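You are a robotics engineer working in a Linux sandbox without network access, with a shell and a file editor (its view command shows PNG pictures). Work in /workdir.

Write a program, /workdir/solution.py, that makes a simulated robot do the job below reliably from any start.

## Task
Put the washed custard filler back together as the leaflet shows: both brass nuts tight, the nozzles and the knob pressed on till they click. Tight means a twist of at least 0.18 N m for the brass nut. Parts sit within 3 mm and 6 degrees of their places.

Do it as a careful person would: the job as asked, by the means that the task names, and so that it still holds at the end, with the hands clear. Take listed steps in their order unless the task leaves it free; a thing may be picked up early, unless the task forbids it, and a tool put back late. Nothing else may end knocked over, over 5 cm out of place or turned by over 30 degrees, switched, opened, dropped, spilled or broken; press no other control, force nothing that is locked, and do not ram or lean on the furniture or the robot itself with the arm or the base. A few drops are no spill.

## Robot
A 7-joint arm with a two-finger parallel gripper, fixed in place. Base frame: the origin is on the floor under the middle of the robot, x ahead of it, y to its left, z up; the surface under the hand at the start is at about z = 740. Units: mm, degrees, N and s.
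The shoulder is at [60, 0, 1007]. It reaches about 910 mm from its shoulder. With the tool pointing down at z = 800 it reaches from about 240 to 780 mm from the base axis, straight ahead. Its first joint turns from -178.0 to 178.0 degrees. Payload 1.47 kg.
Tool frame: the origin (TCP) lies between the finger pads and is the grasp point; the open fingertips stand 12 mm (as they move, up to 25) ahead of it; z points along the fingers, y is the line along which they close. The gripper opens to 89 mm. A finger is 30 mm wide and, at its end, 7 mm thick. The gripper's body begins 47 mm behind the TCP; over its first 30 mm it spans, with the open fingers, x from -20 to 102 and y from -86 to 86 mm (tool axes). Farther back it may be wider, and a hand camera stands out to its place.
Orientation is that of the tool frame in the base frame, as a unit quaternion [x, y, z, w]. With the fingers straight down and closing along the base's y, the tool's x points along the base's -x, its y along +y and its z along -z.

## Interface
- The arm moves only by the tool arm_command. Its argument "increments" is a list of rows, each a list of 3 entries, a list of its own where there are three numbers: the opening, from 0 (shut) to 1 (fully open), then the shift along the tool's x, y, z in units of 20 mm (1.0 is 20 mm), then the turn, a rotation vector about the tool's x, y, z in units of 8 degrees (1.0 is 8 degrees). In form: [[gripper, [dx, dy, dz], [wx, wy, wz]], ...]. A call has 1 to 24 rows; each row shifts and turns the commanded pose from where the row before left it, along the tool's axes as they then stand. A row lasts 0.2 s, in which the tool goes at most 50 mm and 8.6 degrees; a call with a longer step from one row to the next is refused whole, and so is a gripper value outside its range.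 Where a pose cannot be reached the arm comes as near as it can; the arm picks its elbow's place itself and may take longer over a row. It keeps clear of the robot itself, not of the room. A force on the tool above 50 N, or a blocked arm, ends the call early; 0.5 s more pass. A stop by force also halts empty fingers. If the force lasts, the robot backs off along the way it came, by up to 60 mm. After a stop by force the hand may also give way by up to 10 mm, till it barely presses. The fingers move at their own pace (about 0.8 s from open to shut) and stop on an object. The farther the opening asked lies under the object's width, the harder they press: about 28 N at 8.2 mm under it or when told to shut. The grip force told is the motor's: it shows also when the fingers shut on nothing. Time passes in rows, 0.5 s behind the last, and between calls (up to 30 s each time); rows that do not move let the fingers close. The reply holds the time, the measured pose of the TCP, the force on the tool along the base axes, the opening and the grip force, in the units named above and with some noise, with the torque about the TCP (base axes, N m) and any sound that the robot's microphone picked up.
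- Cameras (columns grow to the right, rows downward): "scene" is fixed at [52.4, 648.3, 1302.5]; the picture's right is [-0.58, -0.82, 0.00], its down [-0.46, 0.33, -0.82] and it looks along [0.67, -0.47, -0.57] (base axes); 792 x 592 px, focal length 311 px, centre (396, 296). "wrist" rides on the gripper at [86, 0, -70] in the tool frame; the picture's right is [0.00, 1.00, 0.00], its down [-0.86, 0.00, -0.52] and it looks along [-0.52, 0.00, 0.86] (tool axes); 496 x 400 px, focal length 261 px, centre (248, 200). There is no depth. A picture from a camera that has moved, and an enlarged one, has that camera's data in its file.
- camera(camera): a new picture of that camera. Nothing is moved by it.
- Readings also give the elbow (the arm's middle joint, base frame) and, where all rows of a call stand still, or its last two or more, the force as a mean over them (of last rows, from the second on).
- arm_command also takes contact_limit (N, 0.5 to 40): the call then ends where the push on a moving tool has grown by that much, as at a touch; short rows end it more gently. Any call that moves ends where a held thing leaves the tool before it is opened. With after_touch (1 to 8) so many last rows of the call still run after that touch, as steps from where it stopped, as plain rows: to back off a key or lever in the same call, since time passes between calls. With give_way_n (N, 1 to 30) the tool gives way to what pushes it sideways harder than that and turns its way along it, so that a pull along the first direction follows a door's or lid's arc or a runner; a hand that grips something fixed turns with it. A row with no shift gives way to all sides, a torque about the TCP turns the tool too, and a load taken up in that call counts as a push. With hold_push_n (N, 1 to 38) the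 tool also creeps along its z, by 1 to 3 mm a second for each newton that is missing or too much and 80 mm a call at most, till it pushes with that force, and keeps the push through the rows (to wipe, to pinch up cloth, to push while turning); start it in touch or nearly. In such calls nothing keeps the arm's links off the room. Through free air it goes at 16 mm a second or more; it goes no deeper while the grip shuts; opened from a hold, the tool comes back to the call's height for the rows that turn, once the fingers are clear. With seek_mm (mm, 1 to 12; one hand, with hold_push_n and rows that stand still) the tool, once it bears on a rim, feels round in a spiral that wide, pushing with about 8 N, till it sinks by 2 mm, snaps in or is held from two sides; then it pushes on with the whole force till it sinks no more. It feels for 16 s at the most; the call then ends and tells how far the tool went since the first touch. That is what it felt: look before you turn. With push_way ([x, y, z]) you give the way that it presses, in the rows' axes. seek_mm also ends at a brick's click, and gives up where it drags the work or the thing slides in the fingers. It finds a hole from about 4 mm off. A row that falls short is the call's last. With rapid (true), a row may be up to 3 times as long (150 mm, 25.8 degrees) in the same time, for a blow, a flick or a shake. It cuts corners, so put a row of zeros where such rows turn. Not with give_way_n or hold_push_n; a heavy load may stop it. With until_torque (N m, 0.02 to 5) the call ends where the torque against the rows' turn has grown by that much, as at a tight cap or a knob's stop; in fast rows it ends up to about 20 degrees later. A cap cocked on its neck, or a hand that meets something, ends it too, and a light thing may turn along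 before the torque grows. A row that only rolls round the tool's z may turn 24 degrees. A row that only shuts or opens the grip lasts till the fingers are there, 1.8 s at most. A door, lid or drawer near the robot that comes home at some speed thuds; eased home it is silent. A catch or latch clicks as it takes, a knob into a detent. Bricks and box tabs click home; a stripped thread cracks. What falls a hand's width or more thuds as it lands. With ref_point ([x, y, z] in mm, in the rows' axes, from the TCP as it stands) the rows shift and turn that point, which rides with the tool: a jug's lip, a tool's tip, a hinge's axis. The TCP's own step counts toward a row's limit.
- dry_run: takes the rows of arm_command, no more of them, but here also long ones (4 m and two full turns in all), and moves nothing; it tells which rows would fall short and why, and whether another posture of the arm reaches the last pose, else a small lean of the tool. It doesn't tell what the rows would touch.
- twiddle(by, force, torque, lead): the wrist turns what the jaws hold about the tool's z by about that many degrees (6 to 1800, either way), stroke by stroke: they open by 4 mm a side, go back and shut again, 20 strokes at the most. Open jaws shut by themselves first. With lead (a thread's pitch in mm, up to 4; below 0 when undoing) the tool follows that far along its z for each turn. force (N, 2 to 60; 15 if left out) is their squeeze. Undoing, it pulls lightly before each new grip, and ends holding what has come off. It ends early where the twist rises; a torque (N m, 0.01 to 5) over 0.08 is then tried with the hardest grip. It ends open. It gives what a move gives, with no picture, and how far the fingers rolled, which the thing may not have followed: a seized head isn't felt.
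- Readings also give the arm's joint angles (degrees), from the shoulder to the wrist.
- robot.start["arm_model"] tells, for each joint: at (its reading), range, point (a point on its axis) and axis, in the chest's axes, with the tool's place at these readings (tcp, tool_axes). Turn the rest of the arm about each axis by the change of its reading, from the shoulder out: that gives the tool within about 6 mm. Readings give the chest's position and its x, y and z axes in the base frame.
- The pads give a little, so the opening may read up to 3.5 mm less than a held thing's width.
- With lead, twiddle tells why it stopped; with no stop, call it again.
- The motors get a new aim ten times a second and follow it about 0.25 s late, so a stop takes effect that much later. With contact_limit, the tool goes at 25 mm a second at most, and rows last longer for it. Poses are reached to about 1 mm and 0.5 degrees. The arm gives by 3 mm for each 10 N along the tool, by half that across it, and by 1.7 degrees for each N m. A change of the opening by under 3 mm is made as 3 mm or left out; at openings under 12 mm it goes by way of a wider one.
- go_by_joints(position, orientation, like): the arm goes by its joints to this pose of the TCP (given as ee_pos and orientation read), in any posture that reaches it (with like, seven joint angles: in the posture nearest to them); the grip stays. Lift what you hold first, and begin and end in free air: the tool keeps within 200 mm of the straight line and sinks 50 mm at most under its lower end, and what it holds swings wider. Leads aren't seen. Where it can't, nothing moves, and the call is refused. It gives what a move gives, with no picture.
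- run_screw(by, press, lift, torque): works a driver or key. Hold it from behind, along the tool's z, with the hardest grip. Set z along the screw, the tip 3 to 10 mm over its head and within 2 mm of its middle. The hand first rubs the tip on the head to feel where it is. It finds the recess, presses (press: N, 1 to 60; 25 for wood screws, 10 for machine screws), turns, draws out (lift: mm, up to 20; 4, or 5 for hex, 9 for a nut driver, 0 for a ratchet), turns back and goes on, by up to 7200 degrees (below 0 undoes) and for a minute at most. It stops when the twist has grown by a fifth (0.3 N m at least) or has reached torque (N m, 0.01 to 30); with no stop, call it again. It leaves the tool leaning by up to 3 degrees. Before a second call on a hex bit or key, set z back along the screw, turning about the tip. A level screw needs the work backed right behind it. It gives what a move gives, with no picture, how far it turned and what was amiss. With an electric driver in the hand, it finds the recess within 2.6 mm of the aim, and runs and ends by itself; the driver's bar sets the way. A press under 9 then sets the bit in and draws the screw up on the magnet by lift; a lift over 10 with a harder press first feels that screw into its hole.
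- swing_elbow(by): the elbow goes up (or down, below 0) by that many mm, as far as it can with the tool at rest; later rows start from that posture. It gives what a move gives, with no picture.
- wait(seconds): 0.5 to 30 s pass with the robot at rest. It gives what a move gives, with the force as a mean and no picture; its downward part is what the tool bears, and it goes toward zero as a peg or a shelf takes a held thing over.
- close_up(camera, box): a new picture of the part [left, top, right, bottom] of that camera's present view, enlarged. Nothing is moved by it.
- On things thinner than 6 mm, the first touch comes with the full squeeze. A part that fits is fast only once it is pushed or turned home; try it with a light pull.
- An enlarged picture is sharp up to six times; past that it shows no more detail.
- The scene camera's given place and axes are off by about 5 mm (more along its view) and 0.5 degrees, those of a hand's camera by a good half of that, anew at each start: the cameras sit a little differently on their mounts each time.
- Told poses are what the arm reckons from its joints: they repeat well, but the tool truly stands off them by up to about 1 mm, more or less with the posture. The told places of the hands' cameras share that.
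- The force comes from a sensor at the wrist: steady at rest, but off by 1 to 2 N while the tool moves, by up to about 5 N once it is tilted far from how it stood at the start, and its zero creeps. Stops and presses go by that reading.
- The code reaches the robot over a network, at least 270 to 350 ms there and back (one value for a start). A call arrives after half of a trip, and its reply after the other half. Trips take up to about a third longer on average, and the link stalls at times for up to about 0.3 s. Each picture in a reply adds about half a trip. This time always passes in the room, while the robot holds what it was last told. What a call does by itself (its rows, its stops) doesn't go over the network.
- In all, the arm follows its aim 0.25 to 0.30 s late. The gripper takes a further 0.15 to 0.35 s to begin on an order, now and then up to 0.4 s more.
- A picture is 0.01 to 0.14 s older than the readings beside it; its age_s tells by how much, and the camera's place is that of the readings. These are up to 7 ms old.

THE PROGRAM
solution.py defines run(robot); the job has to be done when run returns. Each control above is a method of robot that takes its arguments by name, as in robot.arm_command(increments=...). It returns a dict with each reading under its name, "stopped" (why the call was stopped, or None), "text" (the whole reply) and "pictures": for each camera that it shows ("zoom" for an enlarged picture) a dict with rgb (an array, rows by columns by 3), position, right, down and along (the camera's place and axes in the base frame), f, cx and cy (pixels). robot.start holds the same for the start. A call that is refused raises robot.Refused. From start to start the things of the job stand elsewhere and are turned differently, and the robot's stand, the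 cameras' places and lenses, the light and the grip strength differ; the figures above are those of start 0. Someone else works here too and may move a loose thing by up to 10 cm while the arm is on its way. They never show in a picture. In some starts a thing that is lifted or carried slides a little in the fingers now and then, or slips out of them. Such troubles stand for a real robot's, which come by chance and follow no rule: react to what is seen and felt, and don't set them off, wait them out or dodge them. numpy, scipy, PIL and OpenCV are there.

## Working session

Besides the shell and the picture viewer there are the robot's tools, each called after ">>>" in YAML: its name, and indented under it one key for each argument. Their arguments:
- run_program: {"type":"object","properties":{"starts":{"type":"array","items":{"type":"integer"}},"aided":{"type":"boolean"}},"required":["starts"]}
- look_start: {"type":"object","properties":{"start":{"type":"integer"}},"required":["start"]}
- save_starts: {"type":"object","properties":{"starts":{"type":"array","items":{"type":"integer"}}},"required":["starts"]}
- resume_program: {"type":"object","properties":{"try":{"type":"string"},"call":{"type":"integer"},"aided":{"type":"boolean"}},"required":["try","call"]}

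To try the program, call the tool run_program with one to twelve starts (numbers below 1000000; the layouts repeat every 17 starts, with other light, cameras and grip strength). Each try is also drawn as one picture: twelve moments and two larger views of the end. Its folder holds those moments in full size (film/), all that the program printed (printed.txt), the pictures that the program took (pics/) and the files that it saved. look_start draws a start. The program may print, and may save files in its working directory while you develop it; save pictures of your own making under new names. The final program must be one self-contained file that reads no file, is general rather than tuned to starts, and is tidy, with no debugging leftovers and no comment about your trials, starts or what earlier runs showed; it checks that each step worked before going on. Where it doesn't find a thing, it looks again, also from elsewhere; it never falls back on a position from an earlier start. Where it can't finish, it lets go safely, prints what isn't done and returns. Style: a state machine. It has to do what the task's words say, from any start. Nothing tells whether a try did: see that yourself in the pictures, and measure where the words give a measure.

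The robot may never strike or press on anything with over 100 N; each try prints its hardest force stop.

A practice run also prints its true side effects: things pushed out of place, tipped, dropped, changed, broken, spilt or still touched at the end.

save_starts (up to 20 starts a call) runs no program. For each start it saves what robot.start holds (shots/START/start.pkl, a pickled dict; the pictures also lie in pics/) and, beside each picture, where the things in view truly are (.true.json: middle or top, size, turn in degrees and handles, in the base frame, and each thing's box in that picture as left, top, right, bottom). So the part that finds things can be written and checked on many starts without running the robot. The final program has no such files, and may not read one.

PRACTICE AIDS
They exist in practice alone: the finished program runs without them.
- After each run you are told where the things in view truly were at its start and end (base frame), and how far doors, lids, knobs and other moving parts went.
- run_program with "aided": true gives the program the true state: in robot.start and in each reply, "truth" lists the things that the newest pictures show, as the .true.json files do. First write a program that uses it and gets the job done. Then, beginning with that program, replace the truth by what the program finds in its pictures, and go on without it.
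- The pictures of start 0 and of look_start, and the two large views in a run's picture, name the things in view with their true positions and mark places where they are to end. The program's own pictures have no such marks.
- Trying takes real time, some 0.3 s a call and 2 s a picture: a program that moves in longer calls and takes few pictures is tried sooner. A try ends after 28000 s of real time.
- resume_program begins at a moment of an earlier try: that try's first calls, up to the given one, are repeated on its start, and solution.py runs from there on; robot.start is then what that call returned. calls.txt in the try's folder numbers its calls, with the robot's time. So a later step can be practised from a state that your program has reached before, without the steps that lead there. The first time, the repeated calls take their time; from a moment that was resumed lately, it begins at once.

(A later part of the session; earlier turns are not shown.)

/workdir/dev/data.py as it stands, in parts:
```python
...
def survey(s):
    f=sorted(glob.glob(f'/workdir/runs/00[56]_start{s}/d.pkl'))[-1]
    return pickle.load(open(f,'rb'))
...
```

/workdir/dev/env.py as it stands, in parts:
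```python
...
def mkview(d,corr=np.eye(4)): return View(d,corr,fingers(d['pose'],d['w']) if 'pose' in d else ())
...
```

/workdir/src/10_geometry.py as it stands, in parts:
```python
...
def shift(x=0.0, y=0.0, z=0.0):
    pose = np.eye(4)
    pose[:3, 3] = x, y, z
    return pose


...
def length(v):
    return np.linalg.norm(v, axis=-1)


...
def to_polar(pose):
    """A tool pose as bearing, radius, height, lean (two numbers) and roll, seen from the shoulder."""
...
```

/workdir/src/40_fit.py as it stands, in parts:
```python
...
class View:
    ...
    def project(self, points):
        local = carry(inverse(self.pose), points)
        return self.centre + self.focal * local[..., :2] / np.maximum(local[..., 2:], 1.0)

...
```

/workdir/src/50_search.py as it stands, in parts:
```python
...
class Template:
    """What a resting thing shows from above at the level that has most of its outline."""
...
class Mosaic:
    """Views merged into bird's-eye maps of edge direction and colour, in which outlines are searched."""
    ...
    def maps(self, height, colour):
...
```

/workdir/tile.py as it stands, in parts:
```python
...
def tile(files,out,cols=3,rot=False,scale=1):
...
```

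```bash
cd /workdir; cat src/30_parts.py
```

```text
# ---------------------------------------------------------------- the hand

def fingertip(opening):
    """How far the fingertips stand ahead of the TCP; the linkage swings them forward as it shuts."""
    return np.sqrt(55.0 ** 2 - (opening / 2 - 8.94) ** 2) - 29.74


def rod(radius, z0, z1, chamfer=0.0):
    top = [(radius, z1 - chamfer), (radius - chamfer, z1)] if chamfer else [(radius, z1)]
    return [(0, z0), (radius, z0), *top, (0, z1)]


def pebble(radius, z0, z1, fillet):
    return np.vstack([[(0, z0)], arc(fillet, radius - fillet, z0 + fillet, -90, 0, 5),
                      arc(fillet, radius - fillet, z1 - fillet, 0, 90, 5), [(0, z1)]])


def block(x0, x1, y0, y1, z0, z1, spacing=8.0):
    return Prism(rectangle(x0, x1, y0, y1), z0, z1, spacing=spacing)


def side_view(outline, half_width):
    """A prism from an outline in the y-z plane."""
    return Moved(Prism(outline, -half_width, half_width, spacing=8), turn(z=90) @ turn(x=90))


FINGER = Shape(block(-15, 15, 0, 7, -22, 0, 4), block(-16, 16, 0, 13, -45, -18, 5),
               side_view([(0, -45), (12, -66), (42, -66), (22, -40)], 17))
PALM = Shape(block(-20, 20, -52, 52, -80, -47), block(-29, 29, -52, 52, -115, -80),
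             block(-8, 8, -86, 86, -78, -55), block(-38, 38, -48, 48, -150, -115),
             block(-60, -30, -20, 20, -150, -92), block(72, 114, -17, 17, -100, -62),
             block(38, 72, -10, 10, -140, -95), Turned(rod(48, -220, -150), spacing=12),
             Turned(rod(55, -300, -220), spacing=12))


def fingers(tool, opening):
    return [(FINGER, tool @ turn(z=side) @ shift(0, opening / 2, fingertip(opening))) for side in (0, 180)]


class Grip:
    """A way to hold a part: `tool` is the tool's pose in the part's frame.

    The pads pinch at the origin of `frame`, closing along its y, and reach `depth` mm past it along its z."""

    def __init__(self, frame, width, depth, lean=0.0, cost=0.0, gape=14.0):
        past = (depth - 15 * abs(np.sin(np.radians(lean)))) / np.cos(np.radians(lean))
        self.tool = frame @ turn(y=lean) @ shift(z=past - fingertip(width))
        self.pinch = frame[:3, 3]
        self.width, self.opening, self.cost = width, width + gape, cost + abs(lean) / 20


def grips(height, width, depth, yaws, leans=(0,), radius=0.0, **options):
    """Grips from above, at `radius` from the part's axis, with the camera on either side."""
    return [Grip(turn(z=yaw) @ shift(0, radius, height) @ turn(z=side) @ turn(x=180), width, depth, lean, **options)
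            for yaw in yaws for side in ((0, 180) if radius else (0,)) for lean in leans]


# ---------------------------------------------------------------- the things on the table

class Kind:
    """A sort of thing: its shape and colour, the poses in which it can lie, and how it may be held.

    It looks the same after every `period` degrees about its z; 0 means that it is round."""

    def __init__(self, name, shape, colour, period, holds=(), rests=(np.eye(4),), count=1, flips=False):
        self.name, self.shape, self.colour, self.period = name, shape, colour, period
        self.grips, self.count, self.flips = list(holds), count, flips
        self.rests = [shift(z=-carry(rest, shape.edges[:, 0])[:, 2].min()) @ rest for rest in rests]
        self.rests = [shift(*-carry(rest, shape.middle)[:2]) @ rest for rest in self.rests]
        self.spins = [turn(z=angle) for angle in np.arange(0, 360, period or 15)]


def pump_plate(thickness, *holes):
    return Prism(rectangle(-73, 73, -29, 29, 8), 0, thickness, [arc(4.6, 58), arc(4.6, -58), *holes])


def pump_chamber(radius):
    waist = np.degrees(np.arccos(17 / radius))
    return np.vstack([arc(radius, 17, 0, waist - 180, 180 - waist, 40)[:-1],
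                      arc(radius, -17, 0, waist, 360 - waist, 40)[:-1]])


def lobes():
    return arc(1, steps=120) * (16 + 4.5 * np.cos(4 * np.radians(np.arange(0, 360, 3))))[:, None]


ALL_ROUND = range(0, 360, 15)
LEANS = (0, 12, -12, 22, -22, 32, -32, 42, -42)

TABLE_TOP = Kind("table", Shape(Turned(rod(2, 0, 1), core=(498, 273), spacing=8)), "wood", 180)
LEAFLET = Kind("leaflet", Shape(block(-212, 212, -6, 6, 0, 8, 4)), "light", 180)
LEAFLET_BOARD = Shape(side_view([(-10, 0), (190, 0), (190, 270), (170, 270)], 215))
RACK = Kind("rack", Shape(block(-60, 60, -125, 125, 0, 4, 3), block(-42.5, -37.5, -123, 123, 3, 13, 3),
                          block(37.5, 42.5, -123, 123, 3, 13, 3)), "other", 180)
STAND = Kind("hopper stand", Shape(Turned([(0, 0), (40, 0), (40, 5), (22, 5), (22, 19), (18, 19), (18, 5), (0, 5)])),
             "grey", 0)
BASE = Kind("filler base", Shape(
    Turned(pebble(3, 5, 80, 3), (0, 30), (82, 62), 3), block(-72, 28, 50, 86, 78, 80.1, 1.5),
    Turned(rod(4, 80, 138, 1), (-58, 0)), Turned(rod(4, 80, 138, 1), (58, 0)), Turned(rod(3, 80, 91, 0.6), (55, 68)),
    Prism(arc(6.2, -17, 0, 45, 405, 4), 80, 106), Prism(arc(6.2, 17, 0, steps=4), 80, 106),
    Prism(rectangle(-62, 62, -105, -35), 11, 17, [rectangle(-57, 57, -102, -42)], 4),
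    block(-61, 61, -104, -35, 5, 11, 30)), "light", 360)

KNOB = Kind("dose knob", Shape(Turned(pebble(15, 0, 18, 1.2), spacing=1)), "red", 0,
            grips(10, 30, 7, ALL_ROUND, LEANS[:5]))
TRAY = Kind("drip tray", Shape(Turned([(0, 0), (6, 0), (6, 20), (3, 20), (3, 4), (0, 4)], core=(49, 22))), "dark", 180,
            grips(14, 3, 6, (0, 180), LEANS[:3], radius=26.5, gape=17))
WEAR_PLATE = Kind("wear plate", Shape(pump_plate(6, arc(7, 17), arc(7, -17))), "light", 180,
                  grips(3, 58, 3.5, (0, 180)) + grips(3, 58, 2, (0, 180), LEANS[:3], cost=1), flips=True)
ROTOR = Kind("lobe rotor", Shape(Prism(lobes(), 0, 22, [rectangle(-5, 5, -5, 5)], 1.2)), "light", 90,
             grips(14, 32, 8, (45, 135, 225, 315), LEANS[:5]), count=2, flips=True)
HOUSING = Kind("pump housing", Shape(pump_plate(24, pump_chamber(22.2)), *[
    Moved(Turned(rod(5, 0, 13, 1), spacing=1), shift(x, -29, 12) @ turn(x=90)) for x in (-30, 30)]), "blue", 360,
    grips(14, 58, 9, (0, 180), LEANS[:5]))
GASKET = Kind("pump gasket", Shape(pump_plate(4, pump_chamber(22.2))), "red", 180,
              grips(2, 58, 4, (0, 180)) + grips(2, 58, 1.2, (0, 180), LEANS[:3], cost=1), flips=True)
COVER = Kind("pump cover", Shape(pump_plate(8, arc(12)),
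                                 Turned([(17, 7), (22, 7), (22, 24), (18.5, 24), (17, 22.5)])), "dark", 180,
             grips(16, 44, 6.5, ALL_ROUND, LEANS[:5]))
NUT = Kind("brass nut", Shape(Prism(arc(12.9, steps=12), 0, 14, [arc(4.7, steps=12)], 1)), "brass", 30,
           grips(8, 25, 5.5, range(15, 360, 30)), count=2, flips=True)
NOZZLE = Kind("filling nozzle", Shape(Prism(arc(9.55, 0, 0, 22.5, 382.5, 8), 0, 17.7, [arc(5.4, steps=16)], 1.2),
                                      Turned([(0, 17.7), (8.8, 17.7), (4, 28.5), (2.9, 72), (0, 72)], spacing=1.2)),
              "light", 45,
              [Grip(turn(z=spin) @ shift(z=18) @ turn(y=90) @ turn(z=side), 17.6, 6.5, lean)
               for spin in range(0, 360, 45) for side in (0, 180) for lean in (0, 5, -5, 15, -15)],
              rests=[turn(x=96)], count=2)
HOPPER = Kind("hopper", Shape(Turned([(13, 0), (16, 0), (16, 20), (52, 50), (52, 120), (49, 120), (49, 51.5),
                                      (13, 21.5)])), "other", 0,
              grips(108, 3, 12, ALL_ROUND, LEANS, radius=50, gape=19), rests=[np.eye(4), turn(x=90)])
FOLLOWER = Kind("follower plate", Shape(Turned([(0, 0), (47.5, 0), (47.5, 5), (4.6, 5), (4.6, 43), (0, 43)]),
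                                        Turned(pebble(11, 42, 58, 2))), "blue", 0,
                grips(50, 22, 12, ALL_ROUND, LEANS))
LID = Kind("hopper lid", Shape(Turned([(0, 0), (47.5, 0), (47.5, 6), (54, 6), (54, 10), (7, 10), (7, 19), (0, 19)]),
                               Turned(pebble(13, 18, 34, 3))), "dark", 0,
           grips(26, 26, 11, ALL_ROUND, LEANS))
PARTS = (HOUSING, GASKET, FOLLOWER, WEAR_PLATE, COVER, LID, TRAY, HOPPER, KNOB, ROTOR, NOZZLE, NUT)
```

```bash
cd /workdir; cat src/40_fit.py src/50_search.py
```

```text
# ---------------------------------------------------------------- pictures and model fitting

class View:
    """One picture with its camera pose and the things that block it, as (shape, pose) pairs."""

    def __init__(self, picture, correction=np.eye(4), screens=()):
        self.told = shift(*picture["position"])
        axes = np.column_stack([picture["right"], picture["down"], picture["along"]])
        self.told[:3, :3] = Rotation.from_matrix(axes).as_matrix()
        self.pose = self.told @ correction
        self.focal = float(picture["f"])
        self.centre = np.array([picture["cx"], picture["cy"]], float) - 0.5
        self.rgb = np.asarray(picture["rgb"], np.float32)
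        self.size = np.array(self.rgb.shape[1::-1])
        self.tone = 16 * np.sqrt(cv2.GaussianBlur(self.rgb, (0, 0), 0.8) + 12)
        self.screens = list(screens)
        self.colours = {}

    @property
    def eye(self):
        return self.pose[:3, 3]

    def depth(self, points):
        return (points - self.eye) @ self.pose[:3, 2]

    def project(self, points):
        local = carry(inverse(self.pose), points)
        return self.centre + self.focal * local[..., :2] / np.maximum(local[..., 2:], 1.0)

    def on_level(self, pixels, height):
        rays = with_z((pixels - self.centre) / self.focal, 1) @ self.pose[:3, :3].T
        return self.eye + rays * (height - self.eye[2]) / np.minimum(rays[:, 2:], -1e-3)

    def contains(self, pixels, border=3):
        return np.all((pixels > border) & (pixels < self.size - 1 - border), axis=-1)

    def sees(self, points, others=()):
        free = self.contains(self.project(points)) & (self.depth(points) > 20)
        for blockers, margin in ((self.screens, 2.0), (others, 0.6)):
            for shape, pose in blockers:
                back = inverse(pose)
                free[free] = ~shape.hides(carry(back, points[free]), carry(back, self.eye), margin)
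        return free

    def open_area(self, others=()):
        """1 where the picture is not blocked by the hand or by one of the other things, else 0."""
        area = np.ones(self.rgb.shape[:2], np.float32)
        area[int(max(0, self.centre[1] + 0.68 * self.focal)):] = 0
        for shape, pose in [*self.screens, *others]:
            for solid in shape.solids:
                points = carry(pose, solid.edges[::3, 0])
                pixels = self.project(points[self.depth(points) > 20])
                if len(pixels):
                    cv2.fillConvexPoly(area, cv2.convexHull(pixels.astype(np.int32)), 0)
        return cv2.erode(area, np.ones((5, 5)), borderValue=0)

    def colour(self, name):
        """How well each pixel shows a colour (0 to 1), judged against the wood of the table."""
        if name not in self.colours:
            red, green, blue = np.moveaxis(np.log(cv2.GaussianBlur(self.rgb, (0, 0), 0.7) + 8), 2, 0)
            tint = np.stack([green, red - green, blue - green], axis=-1)
            woody = (red - blue > 0.5) & (np.abs(red - green - 0.33) < 0.13) & (red > 4.25)
            wood = np.median(tint[woody], axis=0) if woody.mean() > 0.03 else (4.9, 0.27, -0.47)
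            light, warm, cool = np.moveaxis(tint - np.float32(wood), 2, 0)
            grey = ramp(cool - warm, 0.25, 0.45) * ramp(cool - warm, 1.2, 1.0)
            other = np.maximum(ramp(np.hypot(1.5 * warm, cool), 0.12, 0.3), ramp(light, -0.5, -0.9))
            pale_brass = ramp(light, 0.1, 0.3) * ramp(warm, -0.08, -0.16) * ramp(cool, 0.35, 0.2)
            self.colours = {"wood": 1 - other, "other": other, "grey": grey,
                            "light": grey * ramp(light, -0.25, 0.1), "dark": grey * ramp(light, -0.1, -0.35),
                            "red": ramp(warm, 0.35, 0.55) * ramp(cool, -0.25, -0.05),
                            "blue": ramp(cool - warm, 0.95, 1.2),
                            "brass": np.maximum(ramp(cool, -0.12, -0.3), pale_brass)}
        return self.colours[name]


def ramp(values, zero, one):
    return np.clip((values - zero) / (one - zero), 0, 1)


def sample(image, pixels):
    return cv2.remap(image, pixels.astype(np.float32), None, cv2.INTER_LINEAR, borderMode=cv2.BORDER_REPLICATE)


class Trace:
    """The contours of a shape in one view, and the picture's edges that lie across them."""

    def __init__(self, view, shape, pose, others=()):
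        edges, silhouette = shape.contours(carry(inverse(pose), view.eye))
        seen = view.sees(carry(pose, edges[:, 0]), others)
        self.view, self.edges, self.silhouette = view, edges[seen], silhouette[seen]
        self.share = seen.mean() if len(seen) else 0.0

    def place(self, pose):
        self.points = carry(pose, self.edges[:, 0])
        self.pixels = self.view.project(self.points)
        self.along = unit(self.view.project(carry(pose, self.edges[:, 0] + 0.1 * self.edges[:, 1])) - self.pixels)
        self.across = self.along[:, ::-1] * (1, -1)
        self.scale = self.view.focal / self.view.depth(self.points)

    def scan(self, pose, reach):
        """Find the edges within `reach` mm on either side of each contour point."""
        self.place(pose)
        half = int(np.clip(reach * np.median(self.scale), 3, 45)) + 2
        steps = np.arange(-half, half + 1.0)
        line = self.pixels[:, None] + steps[:, None] * self.across[:, None]
        left, middle, right = (sample(self.view.tone, line + k * self.along[:, None]) for k in (-1.5, 0, 1.5))
        mean = (left + middle + right) / 3
        slope = length(mean[:, 2:] - mean[:, :-2]) / 2
        slant = length(right - left)[:, 2:-2] / 3
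        a, b, c = slope[:, :-2], slope[:, 1:-1], slope[:, 2:]
        peak = (b >= a) & (b > c)
        self.offsets = steps[2:-2] + np.where(peak, (a - c) / np.minimum(2 * (a - 2 * b + c), -1e-6), 0)
        self.strength = peak * b ** 2 / (b ** 2 + 4.0 ** 2 + 4 * slant ** 2)
        self.merit = self.strength * (b / (b + 20))

    def match(self, pose, tolerance):
        """The offset (pixels) from each contour point to its best edge, and the weight of that match."""
        moved = np.sum((self.view.project(carry(pose, self.edges[:, 0])) - self.pixels) * self.across, axis=1)
        gaps = self.offsets - moved[:, None]
        closeness = np.exp(-0.5 * (gaps / np.maximum(tolerance * self.scale, 0.8)[:, None]) ** 2)
        best = np.arange(len(gaps)), np.argmax(self.merit * closeness, axis=1)
        return gaps[best], self.strength[best] * closeness[best]

    def jacobian(self, pivot):
        """Pixels across the contour for each mm of shift and each degree of turn about the pivot."""
        slope = np.sum(self.across * (self.pixels - self.view.centre), axis=1) / self.view.focal
        push = with_z(self.across, -slope) @ self.view.pose[:3, :3].T * self.scale[:, None]
        return np.hstack([push, np.radians(np.cross(self.points - pivot, push))])


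class Fit:
    """A shape's pose drawn onto the edges in some views.

    `spread` is how far the guess may be off: three shifts and three turns along the axes of `frame`.
    `score` is the share of the visible contours that found an edge."""

    def __init__(self, views, shape, guess, spread, reach=5.0, others=(), frame=np.eye(4)):
        self.pose, self.score, self.traces = guess, 0.0, []
        axes = np.kron(np.eye(2), frame[:3, :3])
        prior = axes @ np.diag(np.asarray(spread, float) ** -2) @ axes.T
        for tolerance in [t for t in (8, 5, 3, 2, 1.2, 0.7, 0.4, 0.25) if t <= 0.6 * reach]:
            if not self.traces or tolerance in (3, 0.7):
                traces = [Trace(view, shape, self.pose, others) for view in views]
                self.traces = [t for t in traces if len(t.edges) >= 12]
                if not self.traces:
                    return
            for trace in self.traces:
                trace.scan(self.pose, 2.5 * tolerance)
            for _ in range(5):
                self.improve(shape, guess, prior, tolerance)
        self.score = float(np.mean(np.concatenate([t.match(self.pose, 0.4)[1] for t in self.traces])))

    def improve(self, shape, guess, prior, tolerance):
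        pivot = carry(self.pose, shape.middle)
        strayed = np.append(pivot - carry(guess, shape.middle), rotvec(self.pose @ inverse(guess)))
        matrix, vector = prior.copy(), -prior @ strayed
        for trace in self.traces:
            gaps, weights = trace.match(self.pose, tolerance)
            rows = trace.jacobian(pivot)
            weights = weights / (2 * np.maximum(tolerance * trace.scale, 0.8)) ** 2
            matrix += rows.T @ (rows * weights[:, None])
            vector += rows.T @ (gaps * weights)
        step = np.linalg.solve(matrix, vector)
        self.pose = shift(*step[:3]) @ about(pivot, turn(*step[3:])) @ self.pose


def calibrate(views, shape, pose):
    """The hand camera's true place on its mount, from views of one upright thing at several rolls."""
    correction = np.eye(4)
    prior = np.diag(np.array([50, 50, 0.01, 0.01, 0.01, 20, 4, 4, 4, 0.4, 0.4, 0.4]) ** -2.0)
    matches = []
    for view in views:
        fit = Fit([view], shape, pose, (5, 5, 5, 0.5, 0.5, 3), reach=9)
        for trace in fit.traces:
            trace.scan(fit.pose, 1.0)
            gaps, weights = trace.match(fit.pose, 0.3)
            matches.append((trace, trace.pixels + gaps[:, None] * trace.across, weights))
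    for _ in range(4):
        matrix = prior.copy()
        vector = -prior @ np.concatenate([np.zeros(6), correction[:3, 3], rotvec(correction)])
        for trace, found, weights in matches:
            trace.place(pose)
            camera = -trace.jacobian(trace.view.eye) @ np.kron(np.eye(2), trace.view.pose[:3, :3])
            rows = np.hstack([trace.jacobian(pose[:3, 3]), camera])
            matrix += rows.T @ (rows * weights[:, None]) / 25
            vector += rows.T @ (np.sum((found - trace.pixels) * trace.across, axis=1) * weights) / 25
        step = np.linalg.solve(matrix, vector)
        pose = shift(*step[:3]) @ about(pose[:3, 3], turn(*step[3:6])) @ pose
        correction = correction @ shift(*step[6:9]) @ turn(*step[9:])
        for view in views:
            view.pose = view.told @ correction
    return correction, pose


# ---------------------------------------------------------------- finding things

class Template:
    """What a resting thing shows from above at the level that has most of its outline."""

    def __init__(self, kind, rest, cell):
        edges, _ = kind.shape.contours(carry(inverse(rest), 3000 * UP))
        points = carry(rest, edges[:, 0])
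        heights = np.unique(np.round(points[:, 2]))
        crowd = [np.sum(np.abs(points[:, 2] - h) < 3) * (1 + h / 100) for h in heights]
        self.level = heights[np.argmax(crowd)]
        near = np.abs(points[:, 2] - self.level) < 8
        self.points, self.cell = points[near, :2], cell
        tangents = edges[near, 1] @ rest[:3, :3].T
        self.normals = np.arctan2(tangents[:, 1], tangents[:, 0]) + np.pi / 2
        self.half = int(length(self.points).max() / cell) + 5
        axis = np.arange(-self.half, self.half + 1) * cell
        grid = np.stack(np.meshgrid(axis, axis, self.level + np.array([-4, -0.5])), axis=-1)
        inside = (kind.shape.distance(carry(inverse(rest), grid)).min(axis=2) < 0).astype(np.float32)
        around = cv2.dilate(inside, cv2.getStructuringElement(cv2.MORPH_ELLIPSE, (7, 7))) - inside
        self.area = inside / inside.sum() - around / around.sum()

    def kernels(self, yaw):
        spin = cv2.getRotationMatrix2D((self.half, self.half), -yaw, 1)
        columns, rows = np.round(self.points @ spin[:, :2].T / self.cell).astype(int).T + self.half
        kernels = np.zeros((3, *self.area.shape), np.float32)
        for kernel, wave in zip(kernels, (np.cos, np.sin)):
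            np.add.at(kernel, (rows, columns), wave(2 * (self.normals + np.radians(yaw))) / len(rows))
        kernels[2] = cv2.warpAffine(self.area, spin, self.area.shape)
        return kernels


class Mosaic:
    """Views merged into bird's-eye maps of edge direction and colour, in which outlines are searched."""

    def __init__(self, views, frame, half_sizes, cell=2.0, blockers=()):
        self.views, self.frame, self.cell = views, frame, cell
        x, y = np.meshgrid(*(np.arange(-half, half + 1, cell) for half in half_sizes))
        self.grid = carry(frame, np.stack([x, y, 0 * x], axis=-1))
        self.areas = [view.open_area(blockers) for view in views]
        self.tones = [cv2.GaussianBlur(v.tone, (0, 0), 0.3 * cell * v.focal / (v.eye[2] - TABLE)) for v in views]

    def maps(self, height, colour):
        points = self.grid * (1, 1, 0) + height * UP
        total, weights = np.zeros((3, *points.shape[:2]), np.float32), 1e-6
        for view, area, tone in zip(self.views, self.areas, self.tones):
            pixels = view.project(points).astype(np.float32)
            weight = (sample(area, pixels) > 0.99) * ((view.eye[2] - height) / length(points - view.eye)) ** 6
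            flat = sample(tone, pixels)
            dx, dy = (cv2.Sobel(flat, cv2.CV_32F, *order) / 8 for order in ((1, 0), (0, 1)))
            xx, xy, yy = (np.einsum("ijk,ijk->ij", a, b) for a, b in ((dx, dx), (dx, dy), (dy, dy)))
            energy = xx + yy + 7.0 ** 2
            total += weight * np.stack([(xx - yy) / energy, 2 * xy / energy, sample(view.colour(colour), pixels)])
            weights = weights + weight
        return (total / weights).astype(np.float32)

    def search(self, kind, floor=TABLE, rests=None, yaws=None, keep=4):
        """The likeliest poses of a kind of thing lying at a height, as (score, pose) with the best first."""
        found = []
        for rest in rests or kind.rests:
            template = Template(kind, rest, self.cell)
            maps = self.maps(floor + template.level, kind.colour)
            period = (kind.period or 1) if abs(rest[2, 2]) > 0.99 else 360
            best, best_yaw = np.full(maps.shape[1:], -1, np.float32), np.zeros(maps.shape[1:])
            for yaw in yaws or np.arange(0, period, min(10, np.degrees(2.0 / template.half))):
                score = sum(cv2.filter2D(m, -1, k, borderType=cv2.BORDER_CONSTANT)
                            for m, k in zip(maps, template.kernels(yaw))) / 2
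                best_yaw[score > best] = yaw
                best = np.maximum(best, score)
            peaks = np.argwhere(best == ndimage.maximum_filter(best, 15))
            for row, column in peaks[np.argsort(-best[tuple(peaks.T)])[:keep]]:
                yaw = heading(self.frame[:3, 0]) + best_yaw[row, column]
                found.append((float(best[row, column]), shift(*self.grid[row, column, :2], floor) @ turn(z=yaw) @ rest))
        return sorted(found, key=lambda hit: -hit[0])
```

```bash
cd /workdir; cat dev/env.py dev/data.py dev/t_search.py dev/arm0.py; cat tile.py
```

```text
import glob,pickle,json,sys,time
sys.path.insert(0,'/workdir')
for f in sorted(glob.glob('/workdir/src/*.py')): exec(compile(open(f).read(),f,'exec'))
from PIL import Image
from tile import tile
np.set_printoptions(precision=2,suppress=True,linewidth=200)
exec(open('/workdir/dev/data.py').read())
def mkview(d,corr=np.eye(4)): return View(d,corr,fingers(d['pose'],d['w']) if 'pose' in d else ())
def draw(view,shape,pose,sc=2,others=(),gamma=0.7,im=None):
    if im is None: im=cv2.resize((255*(view.rgb/255)**gamma).astype('u1'),None,fx=sc,fy=sc,interpolation=cv2.INTER_CUBIC)
    else: im=np.array(im)
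    t=Trace(view,shape,pose,others)
    if len(t.edges):
        t.scan(pose,1); g,w=t.match(pose,0.4)
        for p,k in zip(t.pixels,w): cv2.circle(im,tuple(np.round(((p+.5)*sc-.5)*16).astype(int).tolist()),14,(0,255,0) if k>0.4 else (255,0,255),-1,cv2.LINE_AA,4)
    return Image.fromarray(im)
import glob,pickle
def survey(s):
    f=sorted(glob.glob(f'/workdir/runs/00[56]_start{s}/d.pkl'))[-1]
    return pickle.load(open(f,'rb'))
STARTS=[0,1,2,3,4,5,6,7,8,9,10,11,12,14,15,16]
exec(open('/workdir/dev/env.py').read())
R={}
for s in map(int,sys.argv[1:]):
    t0=time.time();T,D=survey(s); V=[mkview(d) for d in D if d['tag']=='survey']
    h=Mosaic(V,np.eye(4),(1100,1100),8).search(TABLE_TOP); tb=h[0][1]
    if tb[:3,1]@tb[:3,3]<0: tb=tb@turn(z=180)
    f=Fit(V,TABLE_TOP.shape,tb,(8,8,.1,.01,.01,1),reach=14); tb=f.pose
    M=Mosaic(V,tb,(580,320))
    lf=M.search(LEAFLET,yaws=range(-6,7))
    print(s,'table',round(h[0][0],2),round(h[1][0],2),round(f.score,2),tb[:2,3],round(heading(tb[:3,1]),1),'leaflet',round(lf[0][0],2),round(lf[1][0],2),(inverse(tb)@lf[0][1])[:2,3],round(time.time()-t0))
    M=Mosaic(V,tb,(580,320),blockers=[(LEAFLET_BOARD,lf[0][1])])
    for k in (BASE,RACK,STAND)+PARTS:
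        hits=M.search(k,TABLE+(10 if k in (COVER,GASKET,WEAR_PLATE) else 0))
        tr=[np.array(t['centre']) for t in T if t['name'].endswith(k.name)]
        if not tr: tr=[hits[0][1][:3,3]]
        ok=[min(length((carry(p,k.shape.middle)-c)[:2]) for c in tr)<8 for sc,p in hits]
        good=[sc for (sc,p),o in zip(hits,ok) if o]+[0,0]; bad=[sc for (sc,p),o in zip(hits,ok) if not o]+[0]
        R.setdefault(k.name,[]).append(f'{good[k.count-1]*100:.0f}/{bad[0]*100:.0f}')
print(time.time()-t0)
for k,v in R.items(): print(k.ljust(15),*v)
import pickle, time
class A:
    def __init__(s,robot):
        s.r=robot; s.take(robot.start); s.g=1.0; s.aim=s.pose.copy(); s.D=[]
        p=robot.start['pictures'].get('wrist'); 
        s.eye=shift(*EYE)@turn(y=-31.1)@turn(z=90)
    def take(s,r):
        s.last=r; s.pose=shift(*r['ee_pos']); s.pose[:3,:3]=Rotation.from_quat(r['orientation']).as_matrix(); return r
    def rows(s,poses):
        out=[];a=s.aim
        for b in poses:
            d=inverse(a)@b; out.append([s.g,(d[:3,3]/20).tolist(),(rotvec(d)/8).tolist()]); a=b
        return out
    def follow(s,poses,**kw):
        for i in range(0,len(poses),24):
            r=s.take(s.r.arm_command(increments=s.rows(poses[i:i+24]),**kw))
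            s.aim=poses[i:i+24][-1]
            if r['stopped']:
                print('STOP',r['stopped']); s.aim=s.pose.copy(); return False
        return True
    def travel(s,b,hold=1):
        a=to_polar(s.aim); j=-s.last['joint angles'][6]; a[5]=j+wrap(a[5]-j)
        b=np.asarray(b,float)
        for n in range(1,200):
            P=[from_polar(a+(b-a)*i/n) for i in range(n+1)]
            ds=[inverse(x)@y for x,y in zip(P,P[1:])]
            if max(length(d[:3,3]) for d in ds)<48 and max(length(rotvec(d)) for d in ds)<8.4: break
        return s.follow(P[1:]+[P[-1]]*hold)
    def show(s,tag=''):
        r=s.last; print(tag,r['clock'],r['ee_pos'],r['joint angles'],r['stopped'])
    def snap(s,tag,P=None,size=None):
        if P is None: p=s.r.camera(camera='wrist')['pictures']['wrist']
        else:
            c=carry(inverse(s.pose@s.eye),P); u=248+261*c[0]/c[2]; v=200+261*c[1]/c[2]
            h=np.clip(size/c[2]*261/2,33,200); w=h*1.24; u=np.clip(u,w,496-w); v=np.clip(v,h,400-h)
            p=s.r.close_up(camera='wrist',box=[float(x) for x in (u-w,v-h,u+w,v+h)])['pictures']['zoom']
        p=dict(p); p.update(tag=tag,pose=s.pose,w=s.last['gripper_width']); s.D.append(p)
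    def scene(s,tag,P,size):
        p=s.r.start['pictures']['scene']; d=np.asarray(P)-p['position']; z=d@p['along']
        u=396+p['f']*(d@p['right'])/z; v=296+p['f']*(d@p['down'])/z; h=max(49,size/z*p['f']/2); w=h*792/592
        p=dict(s.r.close_up(camera='scene',box=[float(x) for x in (u-w,v-h,u+w,v+h)])['pictures']['zoom']); p.update(tag=tag,pose=s.pose,w=s.last['gripper_width']); s.D.append(p)
import sys
from PIL import Image
def tile(files,out,cols=3,rot=False,scale=1):
    ims=[Image.open(f).convert('RGB') if isinstance(f,str) else f for f in files]
    if rot: ims=[i.rotate(180) for i in ims]
    if scale!=1: ims=[i.resize((int(i.width*scale),int(i.height*scale)),Image.LANCZOS) for i in ims]
    w=max(i.width for i in ims);h=max(i.height for i in ims)
    cols=min(cols,len(ims))
    W=Image.new('RGB',(w*cols,h*((len(ims)+cols-1)//cols)))
    for k,i in enumerate(ims): W.paste(i,(w*(k%cols),h*(k//cols)))
    W.save(out)
if __name__=='__main__':
    a=sys.argv[1:]
    rot='-r' in a
    a=[x for x in a if x!='-r']
    sc=1
    if '-s' in a:
        i=a.index('-s'); sc=float(a[i+1]); del a[i:i+2]
    tile(a[2:],a[0],int(a[1]),rot,sc)
```

View /workdir/start0/pics/000_scene.png

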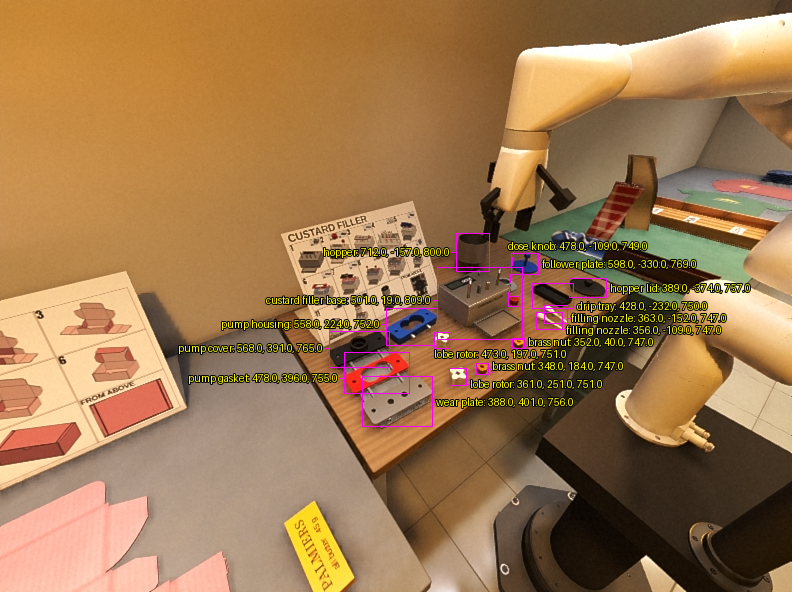

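```bash
cd /workdir; tail -40 solution.py; ls runs/006_start11 runs/006_start11/film; cat runs/006_start11/printed.txt | head -60; cat shots/0/pics/*scene.true.json | head -c 5000
```

```text
            d=inverse(a)@b; out.append([s.g,(d[:3,3]/20).tolist(),(rotvec(d)/8).tolist()]); a=b
        return out
    def follow(s,poses,**kw):
        for i in range(0,len(poses),24):
            r=s.take(s.r.arm_command(increments=s.rows(poses[i:i+24]),**kw))
            s.aim=poses[i:i+24][-1]
            if r['stopped']:
                print('STOP',r['stopped']); s.aim=s.pose.copy(); return False
        return True
    def travel(s,b,hold=1):
        a=to_polar(s.aim); j=-s.last['joint angles'][6]; a[5]=j+wrap(a[5]-j)
        b=np.asarray(b,float)
        for n in range(1,200):
            P=[from_polar(a+(b-a)*i/n) for i in range(n+1)]
            ds=[inverse(x)@y for x,y in zip(P,P[1:])]
            if max(length(d[:3,3]) for d in ds)<48 and max(length(rotvec(d)) for d in ds)<8.4: break
        return s.follow(P[1:]+[P[-1]]*hold)
    def show(s,tag=''):
        r=s.last; print(tag,r['clock'],r['ee_pos'],r['joint angles'],r['stopped'])
    def snap(s,tag,P=None,size=None):
        if P is None: p=s.r.camera(camera='wrist')['pictures']['wrist']
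        else:
            c=carry(inverse(s.pose@s.eye),P); u=248+261*c[0]/c[2]; v=200+261*c[1]/c[2]
            h=np.clip(size/c[2]*261/2,33,200); w=h*1.24; u=np.clip(u,w,496-w); v=np.clip(v,h,400-h)
            p=s.r.close_up(camera='wrist',box=[float(x) for x in (u-w,v-h,u+w,v+h)])['pictures']['zoom']
        p=dict(p); p.update(tag=tag,pose=s.pose,w=s.last['gripper_width']); s.D.append(p)
    def scene(s,tag,P,size):
        p=s.r.start['pictures']['scene']; d=np.asarray(P)-p['position']; z=d@p['along']
        u=396+p['f']*(d@p['right'])/z; v=296+p['f']*(d@p['down'])/z; h=max(49,size/z*p['f']/2); w=h*792/592
        p=dict(s.r.close_up(camera='scene',box=[float(x) for x in (u-w,v-h,u+w,v+h)])['pictures']['zoom']); p.update(tag=tag,pose=s.pose,w=s.last['gripper_width']); s.D.append(p)
def run(robot):
    t0=time.time(); a=A(robot); T=robot.start['truth']
    p=robot.start['pictures']['scene']; b0=heading(p['position']+p['along']*(900-p['position'][2])/p['along'][2]-SHOULDER)
    for k in (-3,-2,-1,0,1,2,3):
        a.travel([b0+21*k,520,1100,0,-28,0]); a.snap('survey')
    for i,t in sorted(enumerate(T),key=lambda t:-heading(np.array(t[1]['centre'])-SHOULDER)):
        c=np.array(t['centre']); az=heading(c-SHOULDER); r=length((c-SHOULDER)[:2]); s=max(t['size'])
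        if t['name'] in ('hopper','pump cover','brass nut'):
            a.travel([az,min(r-50,610),960,0,-31,0]); a.snap(i,c,s*1.2+60)
    pickle.dump((T,a.D),open('d.pkl','wb'))
runs/006_start11:
calls.txt
d.pkl
film
film.png
pics
printed.txt
solution.py

runs/006_start11/film:
00_0s.png
01_6s.png
02_6s.png
03_11s.png
04_11s.png
05_18s.png
06_18s.png
07_24s.png
08_24s.png
09_32s.png
10_32s.png
11_33s.png
{"time_s": 0.0, "things": [{"name": "custard filler base", "centre": [501.0, 19.0, 809.0], "size": [170.0, 200.0, 138.0], "yaw": -92.0, "tilt": 0, "foot_top_z": [740.0, 878.0], "box": [437, 267, 522, 339]}, {"name": "wear plate", "centre": [388.0, 401.0, 756.0], "size": [146.0, 58.0, 6.0], "yaw": -93.0, "tilt": 0, "foot_top_z": [753.0, 759.0], "box": [362, 376, 432, 426]}, {"name": "pump gasket", "centre": [478.0, 396.0, 755.0], "size": [146.0, 58.0, 4.0], "yaw": -93.0, "tilt": 0, "foot_top_z": [753.0, 757.0], "box": [344, 352, 409, 393]}, {"name": "pump cover", "centre": [568.0, 391.0, 765.0], "size": [146.0, 58.0, 24.0], "yaw": -93.0, "tilt": 0, "foot_top_z": [753.0, 777.0], "box": [329, 331, 389, 367]}, {"name": "pump housing", "centre": [558.0, 224.0, 752.0], "size": [146.0, 24.0, 71.0], "yaw": -85.0, "tilt": 90, "foot_top_z": [740.0, 764.0], "box": [386, 308, 437, 345]}, {"name": "lobe rotor", "centre": [361.0, 251.0, 751.0], "size": [41.0, 41.0, 22.0], "yaw": 105.0, "tilt": 0, "foot_top_z": [740.0, 762.0], "box": [449, 368, 466, 385]}, {"name": "lobe rotor", "centre": [473.0, 197.0, 751.0], "size": [41.0, 41.0, 22.0], "yaw": 168.0, "tilt": 0, "foot_top_z": [740.0, 762.0], "box": [434, 332, 449, 348]}, {"name": "hopper", "centre": [712.0, -157.0, 800.0], "size": [104.0, 104.0, 120.0], "yaw": 28.0, "tilt": 0, "foot_top_z": [740.0, 860.0], "box": [456, 233, 489, 271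]}, {"name": "follower plate", "centre": [598.0, -330.0, 769.0], "size": [95.0, 95.0, 58.0], "yaw": -77.0, "tilt": 0, "foot_top_z": [740.0, 798.0], "box": [511, 253, 538, 274]}, {"name": "hopper lid", "centre": [389.0, -374.0, 757.0], "size": [108.0, 108.0, 34.0], "yaw": -37.0, "tilt": 0, "foot_top_z": [740.0, 774.0], "box": [569, 278, 606, 297]}, {"name": "drip tray", "centre": [428.0, -232.0, 750.0], "size": [110.0, 56.0, 20.0], "yaw": -3.0, "tilt": 0, "foot_top_z": [740.0, 760.0], "box": [532, 283, 573, 308]}, {"name": "brass nut", "centre": [348.0, 184.0, 747.0], "size": [26.0, 26.0, 14.0], "yaw": 75.0, "tilt": 0, "foot_top_z": [740.0, 754.0], "box": [476, 363, 488, 374]}, {"name": "filling nozzle", "centre": [356.0, -109.0, 747.0], "size": [18.0, 18.0, 72.0], "yaw": -83.0, "tilt": 96, "foot_top_z": [734.0, 759.0], "box": [536, 312, 562, 329]}, {"name": "brass nut", "centre": [352.0, 40.0, 747.0], "size": [26.0, 26.0, 14.0], "yaw": 51.0, "tilt": 0, "foot_top_z": [740.0, 754.0], "box": [512, 338, 524, 348]}, {"name": "filling nozzle", "centre": [363.0, -152.0, 747.0], "size": [18.0, 18.0, 72.0], "yaw": -94.0, "tilt": 96, "foot_top_z": [734.0, 759.0], "box": [544, 305, 567, 323]}, {"name": "dose knob", "centre": [478.0, -109.0, 749.0], "size": [30.0, 30.0, 18.0], "yaw": 13.0, "tilt": 0, "foot_top_z": [740.0, 758.0], "box": [508, 296, 519, 306]}]}
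```

```bash
cd /workdir; cat > /tmp/a.py <<'E'
exec(open('/workdir/dev/env.py').read())
T,D=survey(11)
ims=[]
for d in D:
    if d['tag']=='survey':
        v=mkview(d); im=(255*(v.rgb/255)**0.7).astype('u1').copy()
        for t in T:
            p=v.project(np.array(t['centre'])); cv2.circle(im,(int(p[0]),int(p[1])),3,(0,255,0),-1)
        ims.append(Image.fromarray(im)); print(to_polar(d['pose']),d.get('age_s'))
tile(ims[:6],'/tmp/a.png',3,True)
E
python3 /tmp/a.py; cat runs/006_start11/calls.txt | cut -c1-150
```

```text
[  -6.    519.64 1100.4     0.02  -28.16    0.21] 0.075
[  15.1   519.84 1099.9    -0.26  -28.11   -0.17] 0.104
[  36.07  520.23 1099.7    -0.19  -28.04    0.2 ] 0.103
[  57.07  520.19 1099.5    -0.31  -27.9    -0.08] 0.098
[  78.05  520.58 1099.7    -0.09  -27.91    0.16] 0.106
[  99.06  520.6  1098.9    -0.21  -27.89    0.13] 0.098
[ 120.14  520.   1098.6    -0.04  -27.97    0.12] 0.103
1 5.6 s arm_command
2 5.9 s camera
3 8.1 s arm_command
4 8.4 s camera
5 10.6 s arm_command
6 10.9 s camera
7 13.1 s arm_command
8 13.4 s camera
9 15.5 s arm_command
10 15.8 s camera
11 17.9 s arm_command
12 18.2 s camera
13 21.1 s arm_command
14 21.4 s camera
15 24.4 s arm_command
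16 24.7 s close_up
17 27.0 s arm_command
18 27.3 s close_up
19 29.0 s arm_command
20 29.3 s close_up
21 32.0 s arm_command
22 32.3 s close_up
```

View /tmp/a.png

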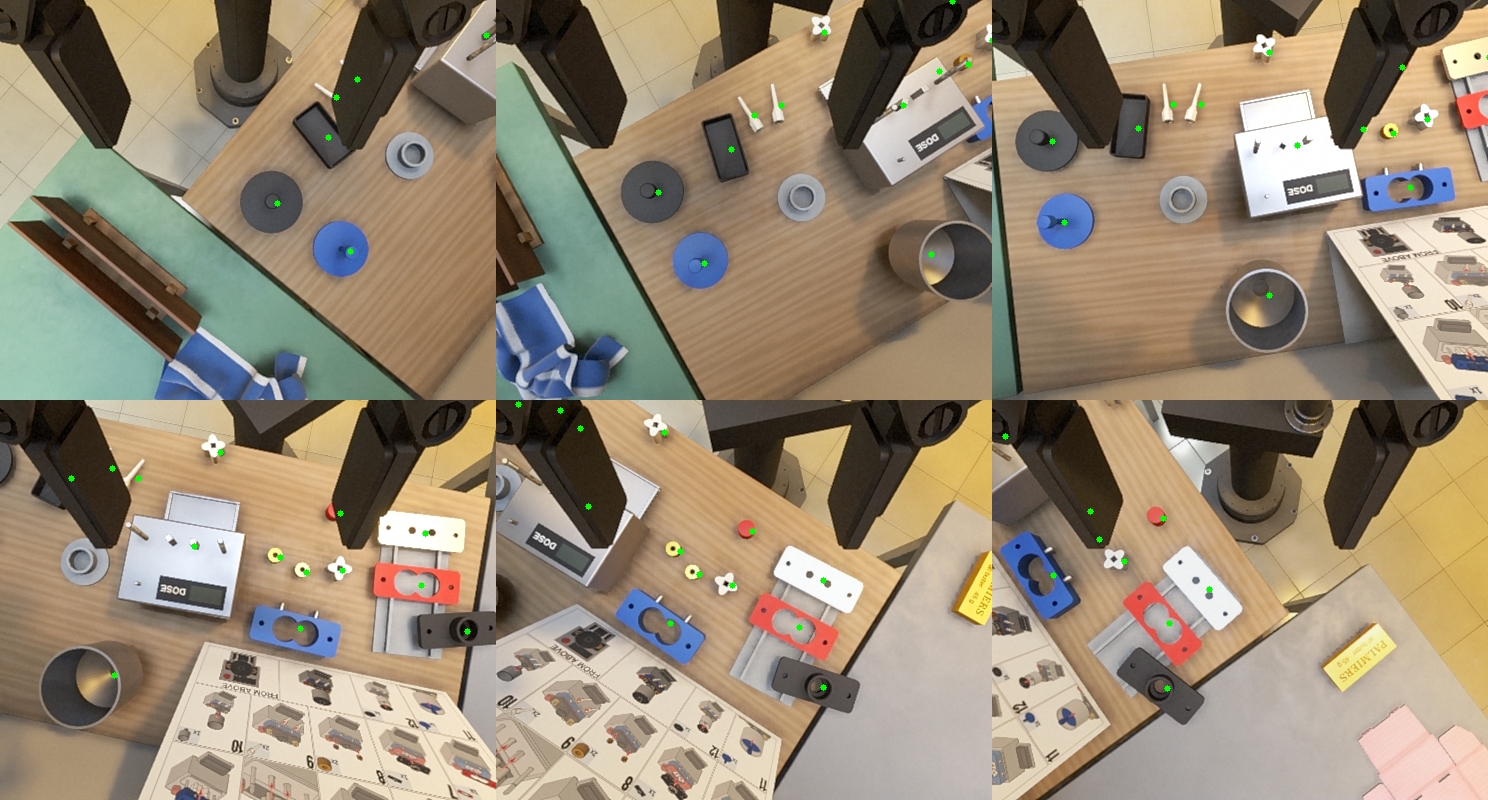

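```bash
cd /workdir; cat > /tmp/a.py <<'E'
exec(open('/workdir/dev/env.py').read())
ims=[];ims2=[];ims3=[]
for s in (8,9,16):
    T,D=survey(s); i=[k for k,t in enumerate(T) if t['name']=='hopper'][0]; c=np.array(T[i]['centre']); print(T[i])
    V=[mkview(d) for d in D if d['tag']=='survey']
    v=min(V,key=lambda v:length(v.eye-c)); ims.append(Image.fromarray((255*(v.rgb/255)**0.7).astype('u1')))
    d=[d for d in D if d['tag']==i][0]; ims2.append(Image.fromarray((255*(d['rgb']/255)**0.7).astype('u1')))
    M=Mosaic(V,shift(*c[:2]),(248,200)); m=M.maps(792,'other')
    im=np.dstack([np.hypot(m[0],m[1]),np.hypot(m[0],m[1]),m[2]]); ims3.append(Image.fromarray((im.clip(0,1)*255).astype('u1')).resize((496,400)))
    t=Template(HOPPER,HOPPER.rests[1],2); print(t.level,len(t.points))
tile(ims+ims2+ims3,'/tmp/a.png',3,True)
E
python3 /tmp/a.py
```

```text
{'name': 'hopper', 'centre': [745.0, 339.0, 791.0], 'size': [104.0, 104.0, 120.0], 'yaw': 114.0, 'tilt': 90, 'foot_top_z': [719.0, 863.0]}
55.0 183
{'name': 'hopper', 'centre': [666.0, 105.0, 792.0], 'size': [104.0, 104.0, 120.0], 'yaw': 10.0, 'tilt': 90, 'foot_top_z': [719.0, 865.0]}
55.0 183
{'name': 'hopper', 'centre': [556.0, 411.0, 791.0], 'size': [104.0, 104.0, 120.0], 'yaw': -22.0, 'tilt': 90, 'foot_top_z': [730.0, 852.0]}
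55.0 183
```

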